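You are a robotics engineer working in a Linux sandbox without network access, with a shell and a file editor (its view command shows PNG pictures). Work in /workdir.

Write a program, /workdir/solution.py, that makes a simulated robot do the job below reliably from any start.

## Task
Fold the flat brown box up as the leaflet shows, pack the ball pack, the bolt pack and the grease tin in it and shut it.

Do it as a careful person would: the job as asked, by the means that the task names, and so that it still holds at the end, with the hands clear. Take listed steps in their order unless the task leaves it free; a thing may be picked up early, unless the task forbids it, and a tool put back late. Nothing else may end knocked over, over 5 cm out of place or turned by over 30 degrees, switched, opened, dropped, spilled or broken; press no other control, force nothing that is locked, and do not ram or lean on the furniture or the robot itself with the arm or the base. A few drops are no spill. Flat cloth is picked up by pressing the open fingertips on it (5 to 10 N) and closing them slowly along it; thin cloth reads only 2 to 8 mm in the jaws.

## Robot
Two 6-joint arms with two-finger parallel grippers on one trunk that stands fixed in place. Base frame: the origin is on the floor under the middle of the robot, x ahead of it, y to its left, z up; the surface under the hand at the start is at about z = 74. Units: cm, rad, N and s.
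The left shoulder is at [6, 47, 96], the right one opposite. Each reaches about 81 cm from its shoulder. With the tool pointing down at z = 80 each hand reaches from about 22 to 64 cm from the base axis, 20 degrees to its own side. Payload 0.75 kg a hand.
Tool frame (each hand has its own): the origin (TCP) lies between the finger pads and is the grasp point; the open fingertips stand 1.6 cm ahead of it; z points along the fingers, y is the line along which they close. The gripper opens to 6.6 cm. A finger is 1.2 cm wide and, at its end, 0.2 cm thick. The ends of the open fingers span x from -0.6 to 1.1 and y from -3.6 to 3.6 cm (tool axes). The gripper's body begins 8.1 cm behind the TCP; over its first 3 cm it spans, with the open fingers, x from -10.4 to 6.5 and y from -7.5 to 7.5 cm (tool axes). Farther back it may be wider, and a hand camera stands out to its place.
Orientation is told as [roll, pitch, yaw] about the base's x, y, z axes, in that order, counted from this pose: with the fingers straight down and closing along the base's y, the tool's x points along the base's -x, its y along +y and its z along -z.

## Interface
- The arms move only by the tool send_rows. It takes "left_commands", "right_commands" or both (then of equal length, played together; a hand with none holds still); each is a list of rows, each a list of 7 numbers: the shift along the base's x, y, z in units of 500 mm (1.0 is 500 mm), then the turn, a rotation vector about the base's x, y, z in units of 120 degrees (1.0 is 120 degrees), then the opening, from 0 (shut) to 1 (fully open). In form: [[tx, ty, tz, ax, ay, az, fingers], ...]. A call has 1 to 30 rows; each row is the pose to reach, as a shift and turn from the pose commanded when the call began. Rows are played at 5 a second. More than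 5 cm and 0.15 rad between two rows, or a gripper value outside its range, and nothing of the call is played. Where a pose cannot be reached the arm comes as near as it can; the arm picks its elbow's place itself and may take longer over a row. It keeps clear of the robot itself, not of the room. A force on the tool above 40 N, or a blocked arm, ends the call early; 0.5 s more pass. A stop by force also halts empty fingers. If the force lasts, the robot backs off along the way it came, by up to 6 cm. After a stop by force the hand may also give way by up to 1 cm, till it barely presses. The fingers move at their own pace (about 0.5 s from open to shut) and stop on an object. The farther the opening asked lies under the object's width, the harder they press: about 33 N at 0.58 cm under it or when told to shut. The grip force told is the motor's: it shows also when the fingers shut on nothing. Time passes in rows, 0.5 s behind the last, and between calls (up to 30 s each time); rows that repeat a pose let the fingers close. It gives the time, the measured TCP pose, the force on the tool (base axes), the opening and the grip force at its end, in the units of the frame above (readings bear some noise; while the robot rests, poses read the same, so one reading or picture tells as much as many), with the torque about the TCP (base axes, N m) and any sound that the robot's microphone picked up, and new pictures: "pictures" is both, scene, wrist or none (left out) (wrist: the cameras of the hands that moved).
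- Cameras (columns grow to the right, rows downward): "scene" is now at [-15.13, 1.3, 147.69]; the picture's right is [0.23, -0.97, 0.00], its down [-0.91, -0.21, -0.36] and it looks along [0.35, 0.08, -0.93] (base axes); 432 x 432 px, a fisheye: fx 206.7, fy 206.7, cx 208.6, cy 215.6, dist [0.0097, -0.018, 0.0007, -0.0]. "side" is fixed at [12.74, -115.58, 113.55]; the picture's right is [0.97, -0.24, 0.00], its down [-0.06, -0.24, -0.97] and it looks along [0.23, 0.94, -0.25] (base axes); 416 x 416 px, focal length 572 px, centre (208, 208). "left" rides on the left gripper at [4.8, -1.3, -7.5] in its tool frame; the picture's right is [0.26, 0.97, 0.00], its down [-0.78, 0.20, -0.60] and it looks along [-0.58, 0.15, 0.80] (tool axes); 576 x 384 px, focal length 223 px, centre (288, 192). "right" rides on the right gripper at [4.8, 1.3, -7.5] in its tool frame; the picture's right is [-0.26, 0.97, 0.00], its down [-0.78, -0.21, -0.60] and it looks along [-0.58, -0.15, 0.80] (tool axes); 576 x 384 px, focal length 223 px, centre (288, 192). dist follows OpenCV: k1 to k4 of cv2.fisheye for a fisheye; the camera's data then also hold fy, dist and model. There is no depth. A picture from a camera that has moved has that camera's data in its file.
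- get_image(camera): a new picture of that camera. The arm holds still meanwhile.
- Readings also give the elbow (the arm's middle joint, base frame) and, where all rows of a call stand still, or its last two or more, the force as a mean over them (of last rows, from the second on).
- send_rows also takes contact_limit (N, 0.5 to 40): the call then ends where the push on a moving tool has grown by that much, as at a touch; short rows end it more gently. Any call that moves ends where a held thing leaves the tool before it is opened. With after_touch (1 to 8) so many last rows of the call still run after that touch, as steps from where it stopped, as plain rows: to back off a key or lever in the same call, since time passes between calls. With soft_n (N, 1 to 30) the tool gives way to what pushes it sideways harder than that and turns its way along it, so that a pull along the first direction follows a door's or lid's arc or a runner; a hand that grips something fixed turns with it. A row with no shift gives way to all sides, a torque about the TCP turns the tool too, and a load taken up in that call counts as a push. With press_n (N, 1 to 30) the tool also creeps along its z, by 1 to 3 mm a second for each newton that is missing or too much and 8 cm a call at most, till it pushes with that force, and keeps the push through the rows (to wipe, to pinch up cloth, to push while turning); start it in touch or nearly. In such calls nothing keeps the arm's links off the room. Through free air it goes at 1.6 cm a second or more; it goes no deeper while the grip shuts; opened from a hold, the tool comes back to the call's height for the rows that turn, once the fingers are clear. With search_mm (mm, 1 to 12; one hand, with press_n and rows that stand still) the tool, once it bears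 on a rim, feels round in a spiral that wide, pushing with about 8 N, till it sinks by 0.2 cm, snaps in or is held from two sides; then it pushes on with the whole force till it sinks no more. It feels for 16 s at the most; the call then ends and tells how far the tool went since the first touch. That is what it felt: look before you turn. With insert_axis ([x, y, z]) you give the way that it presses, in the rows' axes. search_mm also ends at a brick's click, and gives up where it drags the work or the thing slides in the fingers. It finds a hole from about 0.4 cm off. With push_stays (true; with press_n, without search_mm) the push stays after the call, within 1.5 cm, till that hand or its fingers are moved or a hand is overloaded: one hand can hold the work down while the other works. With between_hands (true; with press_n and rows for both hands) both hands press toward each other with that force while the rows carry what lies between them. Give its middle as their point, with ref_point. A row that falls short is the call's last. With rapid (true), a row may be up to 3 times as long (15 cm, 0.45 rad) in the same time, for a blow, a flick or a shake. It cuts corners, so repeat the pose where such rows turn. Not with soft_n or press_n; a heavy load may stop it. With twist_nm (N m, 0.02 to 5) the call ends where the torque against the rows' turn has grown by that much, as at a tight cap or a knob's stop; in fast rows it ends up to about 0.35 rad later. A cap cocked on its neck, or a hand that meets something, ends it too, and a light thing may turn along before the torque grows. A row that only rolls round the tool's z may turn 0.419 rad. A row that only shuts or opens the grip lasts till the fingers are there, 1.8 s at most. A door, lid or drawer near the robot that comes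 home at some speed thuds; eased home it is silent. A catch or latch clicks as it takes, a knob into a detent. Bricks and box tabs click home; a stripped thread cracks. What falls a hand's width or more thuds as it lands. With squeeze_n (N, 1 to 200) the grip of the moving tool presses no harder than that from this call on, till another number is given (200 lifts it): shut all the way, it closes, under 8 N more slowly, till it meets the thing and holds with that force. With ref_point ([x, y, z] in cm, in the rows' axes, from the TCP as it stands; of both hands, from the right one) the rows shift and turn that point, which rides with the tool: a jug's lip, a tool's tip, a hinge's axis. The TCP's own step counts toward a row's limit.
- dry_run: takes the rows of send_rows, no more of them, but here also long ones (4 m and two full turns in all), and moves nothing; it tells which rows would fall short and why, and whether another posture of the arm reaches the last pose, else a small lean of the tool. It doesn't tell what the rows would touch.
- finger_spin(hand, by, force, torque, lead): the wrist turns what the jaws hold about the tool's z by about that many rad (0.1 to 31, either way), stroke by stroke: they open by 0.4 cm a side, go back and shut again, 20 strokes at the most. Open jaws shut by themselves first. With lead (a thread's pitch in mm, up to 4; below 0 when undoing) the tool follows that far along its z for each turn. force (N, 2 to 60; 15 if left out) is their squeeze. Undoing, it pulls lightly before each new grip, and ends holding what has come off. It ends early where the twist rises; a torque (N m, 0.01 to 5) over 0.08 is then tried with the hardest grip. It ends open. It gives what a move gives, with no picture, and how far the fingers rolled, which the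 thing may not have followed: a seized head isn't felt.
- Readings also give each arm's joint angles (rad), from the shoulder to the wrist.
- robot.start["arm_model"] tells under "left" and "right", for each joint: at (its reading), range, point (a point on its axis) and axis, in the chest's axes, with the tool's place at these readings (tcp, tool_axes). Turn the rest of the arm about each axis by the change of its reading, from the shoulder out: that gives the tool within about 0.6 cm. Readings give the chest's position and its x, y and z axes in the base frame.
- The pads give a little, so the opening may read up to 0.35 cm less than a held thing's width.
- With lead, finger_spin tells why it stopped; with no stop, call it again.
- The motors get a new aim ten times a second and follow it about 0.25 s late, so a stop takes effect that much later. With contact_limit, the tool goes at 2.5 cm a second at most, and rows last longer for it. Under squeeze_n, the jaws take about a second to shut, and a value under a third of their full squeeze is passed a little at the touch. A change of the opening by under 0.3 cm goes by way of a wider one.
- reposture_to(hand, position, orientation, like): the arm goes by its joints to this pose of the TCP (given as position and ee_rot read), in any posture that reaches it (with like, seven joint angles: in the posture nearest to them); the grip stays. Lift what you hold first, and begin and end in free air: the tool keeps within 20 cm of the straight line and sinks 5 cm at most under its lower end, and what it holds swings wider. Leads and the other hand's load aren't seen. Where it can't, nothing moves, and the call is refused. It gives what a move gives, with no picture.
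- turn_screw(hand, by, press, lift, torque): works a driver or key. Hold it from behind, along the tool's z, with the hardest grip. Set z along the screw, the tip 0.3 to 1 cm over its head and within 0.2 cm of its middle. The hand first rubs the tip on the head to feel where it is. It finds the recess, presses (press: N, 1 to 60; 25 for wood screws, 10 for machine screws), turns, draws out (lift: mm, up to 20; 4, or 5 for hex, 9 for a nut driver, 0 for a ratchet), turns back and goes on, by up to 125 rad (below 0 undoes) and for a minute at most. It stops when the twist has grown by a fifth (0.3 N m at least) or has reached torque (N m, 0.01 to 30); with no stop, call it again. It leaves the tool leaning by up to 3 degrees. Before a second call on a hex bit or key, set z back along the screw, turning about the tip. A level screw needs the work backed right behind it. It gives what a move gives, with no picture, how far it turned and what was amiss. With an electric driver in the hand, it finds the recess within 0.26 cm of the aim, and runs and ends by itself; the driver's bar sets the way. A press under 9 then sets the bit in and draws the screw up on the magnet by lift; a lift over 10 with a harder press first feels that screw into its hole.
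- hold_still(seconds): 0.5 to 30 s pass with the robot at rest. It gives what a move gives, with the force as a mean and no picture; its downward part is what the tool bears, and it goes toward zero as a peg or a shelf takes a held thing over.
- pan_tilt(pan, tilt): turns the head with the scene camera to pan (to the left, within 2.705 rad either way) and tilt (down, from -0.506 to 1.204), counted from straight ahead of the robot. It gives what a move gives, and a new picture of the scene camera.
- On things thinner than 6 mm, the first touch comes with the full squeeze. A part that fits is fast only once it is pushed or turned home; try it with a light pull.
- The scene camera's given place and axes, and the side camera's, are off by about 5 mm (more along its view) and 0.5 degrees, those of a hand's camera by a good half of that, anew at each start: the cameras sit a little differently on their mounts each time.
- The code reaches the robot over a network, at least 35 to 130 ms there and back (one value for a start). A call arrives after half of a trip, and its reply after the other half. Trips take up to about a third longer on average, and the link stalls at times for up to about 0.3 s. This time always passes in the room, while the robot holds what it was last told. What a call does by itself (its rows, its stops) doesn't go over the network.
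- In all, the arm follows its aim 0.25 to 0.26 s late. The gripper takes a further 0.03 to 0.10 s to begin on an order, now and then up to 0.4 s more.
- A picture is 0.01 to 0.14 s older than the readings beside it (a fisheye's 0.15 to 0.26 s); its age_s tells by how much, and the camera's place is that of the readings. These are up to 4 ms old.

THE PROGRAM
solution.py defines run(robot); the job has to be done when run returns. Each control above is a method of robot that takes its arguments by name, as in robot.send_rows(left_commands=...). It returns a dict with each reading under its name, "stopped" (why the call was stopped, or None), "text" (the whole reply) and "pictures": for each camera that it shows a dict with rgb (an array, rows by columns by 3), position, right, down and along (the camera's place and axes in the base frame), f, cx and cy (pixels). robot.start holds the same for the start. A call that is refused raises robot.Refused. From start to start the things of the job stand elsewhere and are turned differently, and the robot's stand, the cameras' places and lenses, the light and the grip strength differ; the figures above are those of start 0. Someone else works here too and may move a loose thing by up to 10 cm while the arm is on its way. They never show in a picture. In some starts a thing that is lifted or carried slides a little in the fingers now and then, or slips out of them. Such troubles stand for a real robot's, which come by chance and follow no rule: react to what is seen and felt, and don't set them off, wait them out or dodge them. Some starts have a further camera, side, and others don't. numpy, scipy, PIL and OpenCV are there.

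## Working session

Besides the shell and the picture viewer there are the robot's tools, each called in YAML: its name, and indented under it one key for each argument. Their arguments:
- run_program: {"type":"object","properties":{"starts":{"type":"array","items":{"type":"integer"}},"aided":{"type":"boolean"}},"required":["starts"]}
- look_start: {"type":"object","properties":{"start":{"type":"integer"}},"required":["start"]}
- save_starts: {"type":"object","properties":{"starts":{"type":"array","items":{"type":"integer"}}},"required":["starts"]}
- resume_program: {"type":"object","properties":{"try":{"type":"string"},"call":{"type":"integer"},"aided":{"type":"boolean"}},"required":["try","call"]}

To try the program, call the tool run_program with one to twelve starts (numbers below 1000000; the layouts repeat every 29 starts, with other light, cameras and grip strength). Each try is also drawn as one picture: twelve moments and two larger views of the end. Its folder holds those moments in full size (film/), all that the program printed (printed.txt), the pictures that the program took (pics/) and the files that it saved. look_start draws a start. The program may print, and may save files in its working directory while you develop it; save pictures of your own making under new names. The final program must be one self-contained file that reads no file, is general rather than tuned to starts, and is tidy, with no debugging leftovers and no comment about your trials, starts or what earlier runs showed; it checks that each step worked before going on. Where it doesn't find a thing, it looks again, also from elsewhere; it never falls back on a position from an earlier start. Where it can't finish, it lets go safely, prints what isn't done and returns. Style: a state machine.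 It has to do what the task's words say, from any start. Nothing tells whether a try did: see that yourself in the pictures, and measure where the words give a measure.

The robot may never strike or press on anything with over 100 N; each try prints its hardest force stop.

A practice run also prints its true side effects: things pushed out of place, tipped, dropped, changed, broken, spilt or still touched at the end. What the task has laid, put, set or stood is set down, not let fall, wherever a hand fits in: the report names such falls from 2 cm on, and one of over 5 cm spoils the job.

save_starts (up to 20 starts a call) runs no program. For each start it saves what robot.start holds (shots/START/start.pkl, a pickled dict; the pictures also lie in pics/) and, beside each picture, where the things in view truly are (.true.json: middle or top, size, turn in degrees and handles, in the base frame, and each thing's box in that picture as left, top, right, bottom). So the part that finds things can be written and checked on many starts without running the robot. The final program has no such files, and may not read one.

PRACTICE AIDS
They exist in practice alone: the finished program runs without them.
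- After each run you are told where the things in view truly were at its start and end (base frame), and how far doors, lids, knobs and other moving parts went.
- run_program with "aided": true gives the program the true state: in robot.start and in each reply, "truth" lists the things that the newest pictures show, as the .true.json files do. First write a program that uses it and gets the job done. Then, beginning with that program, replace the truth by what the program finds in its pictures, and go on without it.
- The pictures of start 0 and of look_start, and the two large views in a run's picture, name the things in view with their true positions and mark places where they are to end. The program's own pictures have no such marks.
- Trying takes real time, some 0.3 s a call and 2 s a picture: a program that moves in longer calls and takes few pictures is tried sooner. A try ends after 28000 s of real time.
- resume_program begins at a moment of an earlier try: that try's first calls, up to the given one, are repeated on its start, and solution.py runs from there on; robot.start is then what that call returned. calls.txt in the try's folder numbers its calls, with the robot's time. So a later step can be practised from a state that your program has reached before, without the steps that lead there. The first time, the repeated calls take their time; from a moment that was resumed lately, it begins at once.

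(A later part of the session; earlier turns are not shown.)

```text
truly, at the end (base frame, cm): flat brown box middle [38.7, -3.3, 74.1], turned -176.0 degrees; ball pack middle [35.7, -0.5, 75.3], turned 93.0 degrees; flat brown box inside top [38.7, -3.5, 74.3], turned -176.0 degrees; bolt pack middle [41.6, 0.0, 75.3], turned -85.0 degrees; grease tin middle [39.0, -6.7, 75.3], turned -162.0 degrees; flat brown box wall top middle [38.1, 4.5, 79.5], turned to 89.0 degrees (shut 90.0, open 0.0); flat brown box front wall middle [38.1, 4.8, 76.8], turned to 89.5 degrees (shut 90.0, open 0.0); flat brown box inner wall middle [38.1, 4.1, 76.8], turned to 90.3 degrees (shut 90.0, open 0.0); flat brown box left front ear middle [43.8, 4.9, 76.8], turned to 89.6 degrees (shut 90.0, open 0.0); flat brown box right front ear middle [32.4, 4.0, 76.8], turned to 89.6 degrees (shut 90.0, open 0.0); flat brown box right back ear middle [33.6, -11.6, 76.8], turned to 90.0 degrees (shut 90.0, open 0.0); flat brown box back wall middle [39.3, -11.5, 76.8], turned to 90.4 degrees (shut 90.0, open 0.0); flat brown box lid flap middle [38.2, 3.8, 76.6], turned to 88.2 degrees (shut 90.0, open 0.0); flat brown box left back ear middle [45.0, -10.7, 76.8], turned to 90.0 degrees (shut 90.0, open 0.0); flat brown box lid middle [38.7, -3.8, 79.1], turned to 92.0 degrees (shut 90.0, open 0.0); flat brown box right lid wing middle [30.5, -4.2, 77.1], turned to 88.0 degrees (shut 90.0, open 0.0)
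truly, parts that move: flat brown box back wall turns from 90 (shut) to 0 (open) degrees: -0 at the start, -1 to 90.5 on the way, 90.4 at the end; flat brown box right back ear turns from 90 (shut) to 0 (open) degrees: 0 at the start, -55 to 144.6 on the way, 90 at the end; flat brown box right side turns from 90 (shut) to 0 (open) degrees: -0 at the start, -0 to 153.7 on the way, 89.6 at the end; flat brown box left back ear turns from 90 (shut) to 0 (open) degrees: 0 at the start, -65.8 to 145.4 on the way, 90 at the end; flat brown box lid turns from 90 (shut) to 0 (open) degrees: -0 at the start, -1 to 92 on the way, 92 at the end; flat brown box left side turns from 90 (shut) to 0 (open) degrees: -0 at the start, -0 to 157.7 on the way, 89.6 at the end; flat brown box right lid wing turns from 90 (shut) to 0 (open) degrees: 0 at the start, 0 to 116 on the way, 88 at the end; flat brown box front wall turns from 90 (shut) to 0 (open) degrees: -0 at the start, -1.5 to 90.5 on the way, 89.5 at the end
The box is folded, packed and shut.

start 90: the program ran to its end; ended at 806 s after 416 calls; force stops 0; side effects: none; picture: runs/069_start90/film.png
truly, at the start (base frame, cm): flat brown box middle [40.8, -5.9, 74.1], turned 158.0 degrees; ball pack middle [30.8, 17.8, 75.0], turned -58.0 degrees; flat brown box inside top [40.8, -6.0, 74.3], turned 158.0 degrees; bolt pack middle [51.4, 17.1, 75.0], turned 54.0 degrees; grease tin middle [49.5, 25.9, 75.0], turned 107.0 degrees; flat brown box right back ear middle [26.3, -11.6, 74.1], turned to 0.0 degrees (shut 90.0, open 0.0); flat brown box right front ear middle [34.4, 8.3, 74.1], turned to -0.0 degrees (shut 90.0, open 0.0); flat brown box right side middle [30.3, -1.6, 74.1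], turned to -0.0 degrees (shut 90.0, open 0.0); flat brown box inner wall middle [47.2, 9.6, 74.1], turned to -0.0 degrees (shut 90.0, open 0.0); flat brown box back wall middle [36.7, -15.9, 74.1], turned to -0.0 degrees (shut 90.0, open 0.0); flat brown box wall top middle [46.0, 6.9, 74.1], turned to -0.0 degrees (shut 90.0, open 0.0); flat brown box right lid wing middle [23.2, -21.9, 74.1], turned to 0.0 degrees (shut 90.0, open 0.0); flat brown box front wall middle [44.9, 4.1, 74.1], turned to -0.0 degrees (shut 90.0, open 0.0); flat brown box lid middle [32.8, -25.4, 74.1], turned to -0.0 degrees (shut 90.0, open 0.0); flat brown box left back ear middle [47.2, -20.1, 74.1], turned to 0.0 degrees (shut 90.0, open 0.0); flat brown box left side middle [51.3, -10.2, 74.1], turned to -0.0 degrees (shut 90.0, open 0.0)
truly, at the end (base frame, cm): flat brown box middle [38.0, -3.6, 74.1], turned -171.0 degrees; ball pack middle [34.5, -1.0, 75.3], turned -84.0 degrees; flat brown box inside top [38.0, -3.8, 74.3], turned -171.0 degrees; bolt pack middle [40.6, -0.2, 75.3], turned -83.0 degrees; grease tin middle [38.4, -6.8, 75.3], turned 114.0 degrees; flat brown box wall top middle [36.9, 4.2, 79.5], turned to 89.5 degrees (shut 90.0, open 0.0); flat brown box front wall middle [36.8, 4.5, 76.8], turned to 89.5 degrees (shut 90.0, open 0.0); flat brown box right back ear middle [33.5, -12.2, 76.8], turned to 90.0 degrees (shut 90.0, open 0.0); flat brown box left front ear middle [42.5, 5.0, 76.8], turned to 89.6 degrees (shut 90.0, open 0.0); flat brown box inner wall middle [36.9, 3.8, 76.8], turned to 89.7 degrees (shut 90.0, open 0.0); flat brown box back wall middle [39.2, -11.6, 76.8], turned to 90.5 degrees (shut 90.0, open 0.0); flat brown box lid flap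 middle [37.0, 3.5, 76.6], turned to 88.2 degrees (shut 90.0, open 0.0); flat brown box right front ear middle [31.2, 3.3, 76.8], turned to 89.6 degrees (shut 90.0, open 0.0); flat brown box left back ear middle [44.8, -10.5, 76.8], turned to 90.0 degrees (shut 90.0, open 0.0); flat brown box lid middle [38.1, -4.0, 79.1], turned to 92.0 degrees (shut 90.0, open 0.0); flat brown box right lid wing middle [29.9, -5.0, 77.1], turned to 88.0 degrees (shut 90.0, open 0.0)
truly, parts that move: flat brown box right back ear turns from 90 (shut) to 0 (open) degrees: 0 at the start, -49.9 to 145.1 on the way, 90 at the end; flat brown box right front ear turns from 90 (shut) to 0 (open) degrees: -0 at the start, -49.9 to 144.4 on the way, 89.6 at the end; flat brown box right side turns from 90 (shut) to 0 (open) degrees: -0 at the start, -0 to 152.2 on the way, 89.5 at the end; flat brown box inner wall turns from 90 (shut) to 0 (open) degrees: -0 at the start, -0 to 108.6 on the way, 89.7 at the end; flat brown box back wall turns from 90 (shut) to 0 (open) degrees: -0 at the start, -1.1 to 90.5 on the way, 90.5 at the end; flat brown box wall top turns from 90 (shut) to 0 (open) degrees: -0 at the start, -0.3 to 97.3 on the way, 89.5 at the end; flat brown box right lid wing turns from 90 (shut) to 0 (open) degrees: 0 at the start, 0 to 116.7 on the way, 88 at the end; flat brown box front wall turns from 90 (shut) to 0 (open) degrees: -0 at the start, -0 to 90.5 on the way, 89.5 at the end
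The box is folded, packed and shut.

start 94: the program ran to its end; ended at 826 s after 420 calls; force stops 0; side effects: none; picture: runs/069_start94/film.png
truly, at the start (base frame, cm): flat brown box middle [44.0, -11.6, 74.1], turned -177.0 degrees; ball pack middle [36.9, 14.0, 75.0], turned -167.0 degrees; flat brown box inside top [44.0, -11.8, 74.3], turned -177.0 degrees; bolt pack middle [49.2, 21.2, 75.0], turned 132.0 degrees; grease tin middle [59.3, 20.9, 75.0], turned 164.0 degrees; flat brown box right side middle [32.7, -12.2, 74.1], turned to 0.0 degrees (shut 90.0, open 0.0); flat brown box inner wall middle [43.1, 5.2, 74.1], turned to -0.0 degrees (shut 90.0, open 0.0); flat brown box right front ear middle [32.1, -1.4, 74.1], turned to -0.0 degrees (shut 90.0, open 0.0); flat brown box wall top middle [43.3, 2.2, 74.1], turned to -0.0 degrees (shut 90.0, open 0.0); flat brown box right back ear middle [33.2, -22.9, 74.1], turned to 0.0 degrees (shut 90.0, open 0.0); flat brown box front wall middle [43.4, -0.8, 74.1], turned to -0.0 degrees (shut 90.0, open 0.0); flat brown box back wall middle [44.5, -22.4, 74.1], turned to -0.0 degrees (shut 90.0, open 0.0); flat brown box right lid wing middle [34.8, -33.5, 74.1], turned to 0.0 degrees (shut 90.0, open 0.0); flat brown box left front ear middle [54.7, -0.3, 74.1], turned to -0.0 degrees (shut 90.0, open 0.0); flat brown box left side middle [55.3, -11.0, 74.1], turned to -0.0 degrees (shut 90.0, open 0.0); flat brown box lid middle [45.0, -32.7, 74.1], turned to 0.0 degrees (shut 90.0, open 0.0)
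truly, at the end (base frame, cm): flat brown box middle [39.1, -3.1, 74.1], turned -172.0 degrees; ball pack middle [35.7, -0.5, 75.3], turned 98.0 degrees; flat brown box inside top [39.1, -3.3, 74.3], turned -172.0 degrees; bolt pack middle [41.9, 0.0, 75.3], turned 99.0 degrees; grease tin middle [39.3, -6.4, 75.3], turned 142.0 degrees; flat brown box wall top middle [37.9, 4.7, 79.5], turned to 88.6 degrees (shut 90.0, open 0.0); flat brown box front wall middle [37.9, 5.0, 76.8], turned to 89.5 degrees (shut 90.0, open 0.0); flat brown box left front ear middle [43.6, 5.5, 76.8], turned to 89.6 degrees (shut 90.0, open 0.0); flat brown box inner wall middle [38.0, 4.3, 76.9], turned to 90.7 degrees (shut 90.0, open 0.0); flat brown box lid flap middle [38.0, 4.0, 76.6], turned to 88.3 degrees (shut 90.0, open 0.0); flat brown box right back ear middle [34.5, -11.7, 76.8], turned to 90.0 degrees (shut 90.0, open 0.0); flat brown box right front ear middle [32.3, 3.8, 76.8], turned to 89.6 degrees (shut 90.0, open 0.0); flat brown box back wall middle [40.2, -11.2, 76.8], turned to 90.4 degrees (shut 90.0, open 0.0); flat brown box left back ear middle [45.8, -10.0, 76.8], turned to 90.0 degrees (shut 90.0, open 0.0); flat brown box lid middle [39.1, -3.6, 79.1], turned to 92.0 degrees (shut 90.0, open 0.0); flat brown box left lid wing middle [47.3, -2.2, 77.1], turned to 88.0 degrees (shut 90.0, open 0.0)
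truly, parts that move: flat brown box right side turns from 90 (shut) to 0 (open) degrees: 0 at the start, -0.1 to 152.3 on the way, 89.5 at the end; flat brown box inner wall turns from 90 (shut) to 0 (open) degrees: -0 at the start, -0 to 109.1 on the way, 90.7 at the end; flat brown box right front ear turns from 90 (shut) to 0 (open) degrees: -0 at the start, -50 to 144.1 on the way, 89.6 at the end; flat brown box wall top turns from 90 (shut) to 0 (open) degrees: -0 at the start, -0.3 to 96.8 on the way, 88.6 at the end; flat brown box right back ear turns from 90 (shut) to 0 (open) degrees: 0 at the start, -49.9 to 145.5 on the way, 90 at the end; flat brown box front wall turns from 90 (shut) to 0 (open) degrees: -0 at the start, -0.9 to 90.5 on the way, 89.5 at the end; flat brown box back wall turns from 90 (shut) to 0 (open) degrees: -0 at the start, -0.9 to 90.5 on the way, 90.4 at the end; flat brown box right lid wing turns from 90 (shut) to 0 (open) degrees: 0 at the start, -1.7 to 115.9 on the way, 88 at the end
The box is folded, packed and shut.

start 97: the program ran to its end; ended at 818 s after 414 calls; force stops 0; side effects: none; picture: runs/069_start97/film.png
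truly, at the start (base frame, cm): flat brown box middle [37.2, -9.1, 74.1], turned -178.0 degrees; ball pack middle [41.8, 13.8, 75.0], turned -167.0 degrees; flat brown box inside top [37.2, -9.2, 74.3], turned -178.0 degrees; bolt pack middle [51.6, 19.8, 75.0], turned 133.0 degrees; grease tin middle [34.9, 24.9, 75.0], turned 126.0 degrees; flat brown box right side middle [25.9, -9.4, 74.1], turned to -0.0 degrees (shut 90.0, open 0.0); flat brown box right front ear middle [25.7, 1.4, 74.1], turned to -0.0 degrees (shut 90.0, open 0.0); flat brown box front wall middle [36.9, 1.7, 74.1], turned to -0.0 degrees (shut 90.0, open 0.0); flat brown box wall top middle [36.9, 4.7, 74.1], turned to -0.0 degrees (shut 90.0, open 0.0); flat brown box right back ear middle [26.2, -20.1, 74.1], turned to 0.0 degrees (shut 90.0, open 0.0); flat brown box inner wall middle [36.8, 7.7, 74.1], turned to -0.0 degrees (shut 90.0, open 0.0); flat brown box back wall middle [37.5, -19.9, 74.1], turned to -0.0 degrees (shut 90.0, open 0.0); flat brown box left side middle [48.6, -8.8, 74.1], turned to -0.0 degrees (shut 90.0, open 0.0); flat brown box left front ear middle [48.2, 2.0, 74.1], turned to -0.0 degrees (shut 90.0, open 0.0); flat brown box left back ear middle [48.8, -19.5, 74.1], turned to 0.0 degrees (shut 90.0, open 0.0); flat brown box right lid wing middle [27.6, -30.8, 74.1], turned to 0.0 degrees (shut 90.0, open 0.0)
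truly, at the end (base frame, cm): flat brown box middle [37.9, -3.5, 74.1], turned -173.0 degrees; ball pack middle [34.8, -1.2, 75.3], turned 96.0 degrees; flat brown box inside top [37.9, -3.7, 74.3], turned -173.0 degrees; bolt pack middle [41.0, -0.7, 75.3], turned 95.0 degrees; grease tin middle [38.5, -7.0, 75.3], turned 132.0 degrees; flat brown box wall top middle [37.0, 4.3, 79.5], turned to 88.7 degrees (shut 90.0, open 0.0); flat brown box front wall middle [37.0, 4.6, 76.8], turned to 89.5 degrees (shut 90.0, open 0.0); flat brown box left front ear middle [42.7, 5.0, 76.8], turned to 89.6 degrees (shut 90.0, open 0.0); flat brown box inner wall middle [37.0, 3.9, 76.9], turned to 90.5 degrees (shut 90.0, open 0.0); flat brown box right back ear middle [33.1, -11.9, 76.8], turned to 90.0 degrees (shut 90.0, open 0.0); flat brown box lid flap middle [37.1, 3.6, 76.6], turned to 88.2 degrees (shut 90.0, open 0.0); flat brown box back wall middle [38.9, -11.6, 76.8], turned to 90.5 degrees (shut 90.0, open 0.0); flat brown box right front ear middle [31.3, 3.6, 76.8], turned to 89.6 degrees (shut 90.0, open 0.0); flat brown box left back ear middle [44.5, -10.6, 76.8], turned to 90.0 degrees (shut 90.0, open 0.0); flat brown box lid middle [38.0, -3.9, 79.1], turned to 92.0 degrees (shut 90.0, open 0.0); flat brown box right lid wing middle [29.7, -4.7, 77.1], turned to 88.0 degrees (shut 90.0, open 0.0)
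truly, parts that move: flat brown box right side turns from 90 (shut) to 0 (open) degrees: -0 at the start, -0 to 152.2 on the way, 89.5 at the end; flat brown box right front ear turns from 90 (shut) to 0 (open) degrees: -0 at the start, -49.9 to 144.5 on the way, 89.6 at the end; flat brown box front wall turns from 90 (shut) to 0 (open) degrees: -0 at the start, -0.2 to 90.5 on the way, 89.5 at the end; flat brown box wall top turns from 90 (shut) to 0 (open) degrees: -0 at the start, -0.3 to 97.1 on the way, 88.7 at the end; flat brown box right back ear turns from 90 (shut) to 0 (open) degrees: 0 at the start, -49.8 to 144.5 on the way, 90 at the end; flat brown box inner wall turns from 90 (shut) to 0 (open) degrees: -0 at the start, -0 to 109.7 on the way, 90.5 at the end; flat brown box back wall turns from 90 (shut) to 0 (open) degrees: -0 at the start, -0.9 to 90.5 on the way, 90.5 at the end; flat brown box left side turns from 90 (shut) to 0 (open) degrees: -0 at the start, -0 to 157.9 on the way, 89.5 at the end
The box is folded, packed and shut.

start 100: the program ran to its end; ended at 781 s after 410 calls; force stops 0; side effects: none; picture: runs/069_start100/film.png
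truly, at the start (base frame, cm): flat brown box middle [44.3, -8.2, 74.1], turned -166.0 degrees; ball pack middle [34.7, 23.8, 75.0], turned -27.0 degrees; flat brown box inside top [44.3, -8.4, 74.3], turned -166.0 degrees; bolt pack middle [55.9, 14.5, 75.0], turned 144.0 degrees; grease tin middle [59.9, 22.9, 75.0], turned 67.0 degrees; flat brown box right front ear middle [30.7, -0.5, 74.1], turned to -0.0 degrees (shut 90.0, open 0.0); flat brown box inner wall middle [40.1, 8.1, 74.1], turned to -0.0 degrees (shut 90.0, open 0.0); flat brown box right side middle [33.3, -11.0, 74.1], turned to 0.0 degrees (shut 90.0, open 0.0); flat brown box wall top middle [40.9, 5.2, 74.1], turned to -0.0 degrees (shut 90.0, open 0.0); flat brown box front wall middle [41.6, 2.3, 74.1], turned to -0.0 degrees (shut 90.0, open 0.0); flat brown box right back ear middle [36.0, -21.4, 74.1], turned to 0.0 degrees (shut 90.0, open 0.0); flat brown box left front ear middle [52.6, 5.0, 74.1], turned to -0.0 degrees (shut 90.0, open 0.0); flat brown box back wall middle [46.9, -18.7, 74.1], turned to -0.0 degrees (shut 90.0, open 0.0); flat brown box left side middle [55.2, -5.4, 74.1], turned to -0.0 degrees (shut 90.0, open 0.0); flat brown box right lid wing middle [39.6, -31.5, 74.1], turned to 0.0 degrees (shut 90.0, open 0.0); flat brown box lid middle [49.5, -28.7, 74.1], turned to 0.0 degrees (shut 90.0, open 0.0)
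truly, at the end (base frame, cm): flat brown box middle [38.8, -3.6, 74.1], turned -175.0 degrees; ball pack middle [35.6, -1.1, 75.3], turned -87.0 degrees; flat brown box inside top [38.8, -3.7, 74.3], turned -175.0 degrees; bolt pack middle [41.6, -0.6, 75.3], turned 95.0 degrees; grease tin middle [39.4, -7.1, 75.3], turned 30.0 degrees; flat brown box wall top middle [38.1, 4.3, 79.5], turned to 88.7 degrees (shut 90.0, open 0.0); flat brown box front wall middle [38.1, 4.6, 76.8], turned to 89.5 degrees (shut 90.0, open 0.0); flat brown box inner wall middle [38.1, 3.9, 76.9], turned to 90.5 degrees (shut 90.0, open 0.0); flat brown box left front ear middle [43.8, 4.7, 76.8], turned to 89.6 degrees (shut 90.0, open 0.0); flat brown box right back ear middle [33.7, -11.8, 76.8], turned to 90.0 degrees (shut 90.0, open 0.0); flat brown box right front ear middle [32.4, 3.8, 76.8], turned to 89.6 degrees (shut 90.0, open 0.0); flat brown box back wall middle [39.5, -11.7, 76.8], turned to 90.5 degrees (shut 90.0, open 0.0); flat brown box lid flap middle [38.2, 3.6, 76.6], turned to 88.2 degrees (shut 90.0, open 0.0); flat brown box left back ear middle [45.2, -10.9, 76.8], turned to 90.0 degrees (shut 90.0, open 0.0); flat brown box lid middle [38.8, -4.0, 79.1], turned to 92.0 degrees (shut 90.0, open 0.0); flat brown box right lid wing middle [30.5, -4.5, 77.1], turned to 88.0 degrees (shut 90.0, open 0.0)
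truly, parts that move: flat brown box right front ear turns from 90 (shut) to 0 (open) degrees: -0 at the start, -49.1 to 144.5 on the way, 89.6 at the end; flat brown box inner wall turns from 90 (shut) to 0 (open) degrees: -0 at the start, -0 to 108.7 on the way, 90.5 at the end; flat brown box right side turns from 90 (shut) to 0 (open) degrees: 0 at the start, -1.1 to 152 on the way, 89.5 at the end; flat brown box wall top turns from 90 (shut) to 0 (open) degrees: -0 at the start, -0.3 to 96.3 on the way, 88.7 at the end; flat brown box front wall turns from 90 (shut) to 0 (open) degrees: -0 at the start, -1 to 90.5 on the way, 89.5 at the end; flat brown box right back ear turns from 90 (shut) to 0 (open) degrees: 0 at the start, -49 to 145.2 on the way, 90 at the end; flat brown box left front ear turns from 90 (shut) to 0 (open) degrees: -0 at the start, -68 to 145.2 on the way, 89.6 at the end; flat brown box back wall turns from 90 (shut) to 0 (open) degrees: -0 at the start, -0.3 to 90.5 on the way, 90.5 at the end
The box is folded, packed and shut.

start 103: the program ran to its end; ended at 784 s after 405 calls; force stops 0; side effects: none; picture: runs/069_start103/film.png
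truly, at the start (base frame, cm): flat brown box middle [38.9, -12.9, 74.1], turned 161.0 degrees; ball pack middle [31.4, 22.2, 75.0], turned -155.0 degrees; flat brown box inside top [38.9, -13.1, 74.3], turned 161.0 degrees; bolt pack middle [39.8, 13.9, 75.0], turned -10.0 degrees; grease tin middle [52.7, 24.8, 75.0], turned 113.0 degrees; flat brown box right side middle [28.2, -9.2, 74.1], turned to 0.0 degrees (shut 90.0, open 0.0); flat brown box right back ear middle [24.7, -19.3, 74.1], turned to 0.0 degrees (shut 90.0, open 0.0); flat brown box back wall middle [35.3, -23.1, 74.1], turned to -0.0 degrees (shut 90.0, open 0.0); flat brown box right front ear middle [31.8, 1.0, 74.1], turned to -0.0 degrees (shut 90.0, open 0.0); flat brown box front wall middle [42.5, -2.7, 74.1], turned to 0.0 degrees (shut 90.0, open 0.0); flat brown box inner wall middle [44.5, 2.9, 74.1], turned to -0.0 degrees (shut 90.0, open 0.0); flat brown box wall top middle [43.5, 0.1, 74.1], turned to -0.0 degrees (shut 90.0, open 0.0); flat brown box left side middle [49.6, -16.7, 74.1], turned to -0.0 degrees (shut 90.0, open 0.0); flat brown box left back ear middle [46.0, -26.8, 74.1], turned to 0.0 degrees (shut 90.0, open 0.0); flat brown box right lid wing middle [22.1, -29.7, 74.1], turned to 0.0 degrees (shut 90.0, open 0.0); flat brown box lid middle [31.9, -32.8, 74.1], turned to 0.0 degrees (shut 90.0, open 0.0)
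truly, at the end (base frame, cm): flat brown box middle [37.9, -3.6, 74.1], turned -176.0 degrees; ball pack middle [34.9, -0.9, 75.3], turned 94.0 degrees; flat brown box inside top [37.9, -3.8, 74.3], turned -176.0 degrees; bolt pack middle [40.9, -0.6, 75.3], turned -87.0 degrees; grease tin middle [38.0, -6.8, 75.3], turned 115.0 degrees; flat brown box wall top middle [37.3, 4.2, 79.5], turned to 88.5 degrees (shut 90.0, open 0.0); flat brown box front wall middle [37.3, 4.6, 76.8], turned to 89.5 degrees (shut 90.0, open 0.0); flat brown box inner wall middle [37.4, 3.9, 76.9], turned to 90.7 degrees (shut 90.0, open 0.0); flat brown box left front ear middle [43.0, 4.6, 76.8], turned to 89.6 degrees (shut 90.0, open 0.0); flat brown box right back ear middle [32.7, -11.8, 76.8], turned to 90.0 degrees (shut 90.0, open 0.0); flat brown box back wall middle [38.5, -11.7, 76.8], turned to 90.5 degrees (shut 90.0, open 0.0); flat brown box right front ear middle [31.6, 3.8, 76.8], turned to 89.6 degrees (shut 90.0, open 0.0); flat brown box lid flap middle [37.4, 3.5, 76.6], turned to 88.2 degrees (shut 90.0, open 0.0); flat brown box left back ear middle [44.2, -11.0, 76.8], turned to 90.0 degrees (shut 90.0, open 0.0); leaflet middle [65.2, -21.6, 87.3], turned -90.0 degrees; flat brown box lid middle [37.9, -4.0, 79.1], turned to 92.0 degrees (shut 90.0, open 0.0)
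truly, parts that move: flat brown box right side turns from 90 (shut) to 0 (open) degrees: 0 at the start, 0 to 152.8 on the way, 89.5 at the end; flat brown box right back ear turns from 90 (shut) to 0 (open) degrees: 0 at the start, -51.9 to 144.6 on the way, 90 at the end; flat brown box back wall turns from 90 (shut) to 0 (open) degrees: -0 at the start, -1.3 to 90.5 on the way, 90.5 at the end; flat brown box right front ear turns from 90 (shut) to 0 (open) degrees: -0 at the start, -51.9 to 144.9 on the way, 89.6 at the end; flat brown box front wall turns from 90 (shut) to 0 (open) degrees: 0 at the start, 0 to 90.5 on the way, 89.5 at the end; flat brown box inner wall turns from 90 (shut) to 0 (open) degrees: -0 at the start, -0 to 109.3 on the way, 90.7 at the end; flat brown box wall top turns from 90 (shut) to 0 (open) degrees: -0 at the start, -0.3 to 96.3 on the way, 88.5 at the end; flat brown box left side turns from 90 (shut) to 0 (open) degrees: -0 at the start, -0 to 158.1 on the way, 90.1 at the end
The box is folded, packed and shut.

start 115: the program ran to its end; ended at 833 s after 424 calls; force stops 0; side effects: none; picture: runs/069_start115/film.png
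truly, at the start (base frame, cm): flat brown box middle [39.8, -9.6, 74.1], turned 174.0 degrees; ball pack middle [30.2, 34.5, 75.0], turned -115.0 degrees; flat brown box inside top [39.7, -9.8, 74.3], turned 174.0 degrees; bolt pack middle [33.2, 20.2, 75.0], turned -69.0 degrees; grease tin middle [52.5, 18.8, 75.0], turned -171.0 degrees; flat brown box right side middle [28.5, -8.5, 74.1], turned to -0.0 degrees (shut 90.0, open 0.0); flat brown box front wall middle [40.8, 1.1, 74.1], turned to -0.0 degrees (shut 90.0, open 0.0); flat brown box right front ear middle [29.6, 2.2, 74.1], turned to -0.0 degrees (shut 90.0, open 0.0); flat brown box wall top middle [41.1, 4.1, 74.1], turned to -0.0 degrees (shut 90.0, open 0.0); flat brown box inner wall middle [41.4, 7.0, 74.1], turned to -0.0 degrees (shut 90.0, open 0.0); flat brown box back wall middle [38.7, -20.4, 74.1], turned to -0.0 degrees (shut 90.0, open 0.0); flat brown box right back ear middle [27.5, -19.2, 74.1], turned to 0.0 degrees (shut 90.0, open 0.0); flat brown box left side middle [51.0, -10.8, 74.1], turned to -0.0 degrees (shut 90.0, open 0.0); flat brown box left front ear middle [52.1, -0.1, 74.1], turned to -0.0 degrees (shut 90.0, open 0.0); leaflet middle [64.1, -11.9, 87.3], turned -92.0 degrees; flat brown box left back ear middle [49.9, -21.5, 74.1], turned to 0.0 degrees (shut 90.0, open 0.0)
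truly, at the end (base frame, cm): flat brown box middle [38.3, -3.3, 74.1], turned -175.0 degrees; ball pack middle [35.0, -0.8, 75.3], turned -85.0 degrees; flat brown box inside top [38.3, -3.4, 74.3], turned -175.0 degrees; bolt pack middle [41.2, 0.0, 75.3], turned -85.0 degrees; grease tin middle [38.6, -6.8, 75.3], turned -164.0 degrees; flat brown box wall top middle [37.6, 4.5, 79.5], turned to 88.9 degrees (shut 90.0, open 0.0); flat brown box front wall middle [37.5, 4.9, 76.8], turned to 89.5 degrees (shut 90.0, open 0.0); flat brown box inner wall middle [37.6, 4.2, 76.8], turned to 90.3 degrees (shut 90.0, open 0.0); flat brown box left front ear middle [43.3, 5.1, 76.8], turned to 89.6 degrees (shut 90.0, open 0.0); flat brown box right back ear middle [33.3, -11.6, 76.8], turned to 90.0 degrees (shut 90.0, open 0.0); flat brown box right front ear middle [31.9, 4.0, 76.8], turned to 89.6 degrees (shut 90.0, open 0.0); flat brown box lid flap middle [37.6, 3.8, 76.6], turned to 88.2 degrees (shut 90.0, open 0.0); flat brown box back wall middle [39.1, -11.4, 76.8], turned to 90.4 degrees (shut 90.0, open 0.0); flat brown box left back ear middle [44.7, -10.5, 76.8], turned to 90.0 degrees (shut 90.0, open 0.0); stapler arm middle [68.5, -44.1, 78.1], turned to -0.0 degrees (shut 0.0, open 9.0); flat brown box lid middle [38.3, -3.7, 79.1], turned to 92.0 degrees (shut 90.0, open 0.0)
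truly, parts that move: flat brown box right side turns from 90 (shut) to 0 (open) degrees: -0 at the start, -0 to 153.8 on the way, 89.6 at the end; flat brown box front wall turns from 90 (shut) to 0 (open) degrees: -0 at the start, -2.1 to 90.5 on the way, 89.5 at the end; flat brown box right front ear turns from 90 (shut) to 0 (open) degrees: -0 at the start, -55.5 to 144.9 on the way, 89.6 at the end; flat brown box wall top turns from 90 (shut) to 0 (open) degrees: -0 at the start, -0.3 to 97.5 on the way, 88.9 at the end; flat brown box inner wall turns from 90 (shut) to 0 (open) degrees: -0 at the start, -0 to 109.4 on the way, 90.3 at the end; flat brown box back wall turns from 90 (shut) to 0 (open) degrees: -0 at the start, -2.9 to 90.5 on the way, 90.4 at the end; flat brown box right back ear turns from 90 (shut) to 0 (open) degrees: 0 at the start, -55.4 to 145.2 on the way, 90 at the end; flat brown box left side turns from 90 (shut) to 0 (open) degrees: -0 at the start, -0 to 157.9 on the way, 89.8 at the end
The box is folded, packed and shut.
```

View /workdir/runs/069_start111/film.png

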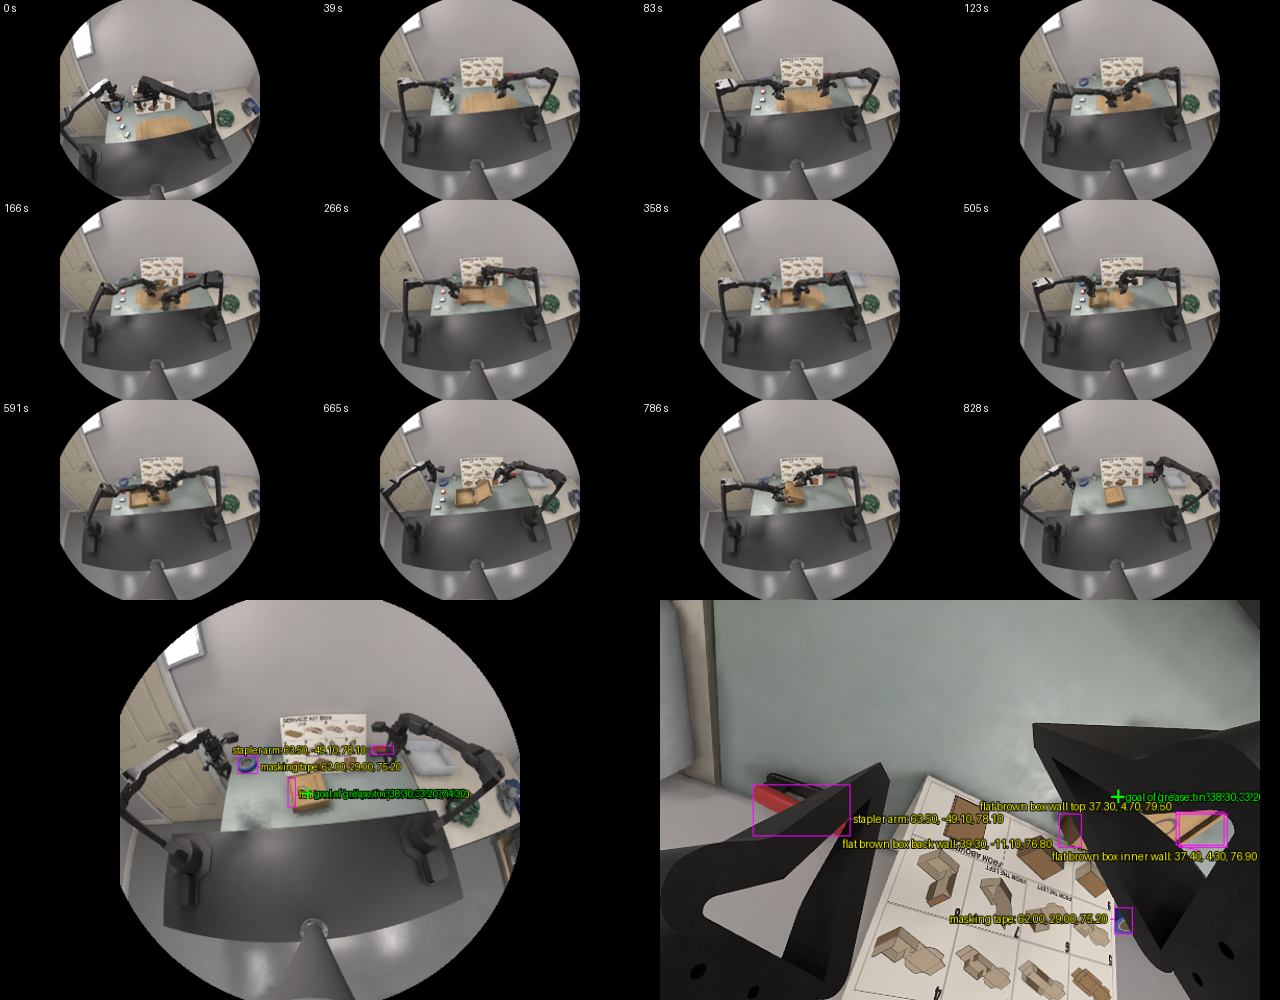

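```bash
cd /workdir; cp solution.py /tmp/solution_069.py; cp -r src /tmp/src_069; for d in runs/069_*; do echo "$d: $(cat $d/printed.txt | tr '\n' '|')"; done; ls v | head -50; ls runs/069_start111 runs/069_start111/film
```

```text
runs/069_start100: The box is folded, packed and shut.|
runs/069_start103: The box is folded, packed and shut.|
runs/069_start107: The box is folded, packed and shut.|
runs/069_start108: The box is folded, packed and shut.|
runs/069_start110: The box is folded, packed and shut.|
runs/069_start111: The box is folded, packed and shut.|
runs/069_start114: The box is folded, packed and shut.|
runs/069_start115: The box is folded, packed and shut.|
runs/069_start87: The box is folded, packed and shut.|
runs/069_start90: The box is folded, packed and shut.|
runs/069_start94: The box is folded, packed and shut.|
runs/069_start97: The box is folded, packed and shut.|
a.png
id_left.npy
id_right.npy
l2.png
o.png
r0.png
r001.png
r002.png
r003.png
r005.png
r006.png
r007.png
r009.png
scenes.png
runs/069_start111:
calls.txt
film
film.png
pics
printed.txt
solution.py

runs/069_start111/film:
00_0s.png
01_39s.png
02_83s.png
03_123s.png
04_166s.png
05_266s.png
06_358s.png
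07_505s.png
08_591s.png
09_665s.png
10_786s.png
11_828s.png
```

```bash
cd /workdir; ls runs/069_start111/pics | tail -12; ls runs/069_start97/pics | tail -6; python3 - <<'E'
from PIL import Image
import glob
ims=[]
for s in (111,97,107,115):
    fs=sorted(glob.glob(f'runs/069_start{s}/pics/*.png'))
    hand=[f for f in fs if 'left' in f or 'right' in f][-2:]
    ims+= [Image.open(f).convert('RGB').resize((576,384)) for f in hand]
W=Image.new('RGB',(576*2,384*4))
for k,i in enumerate(ims): W.paste(i,((k%2)*576,(k//2)*384))
W.save('v/end069.png')
E
ls v/*.png pics | head -30
```

```text
454_scene.json
454_scene.png
458_left.json
458_left.png
459_right.json
459_right.png
466_left.json
466_left.png
467_right.json
467_right.png
471_scene.json
471_scene.png
455_left.json
455_left.png
456_right.json
456_right.png
460_scene.json
460_scene.png
v/a.png
v/end069.png
v/l2.png
v/o.png
v/r0.png
v/r001.png
v/r002.png
v/r003.png
v/r005.png
v/r006.png
v/r007.png
v/r009.png
v/scenes.png

pics:
```

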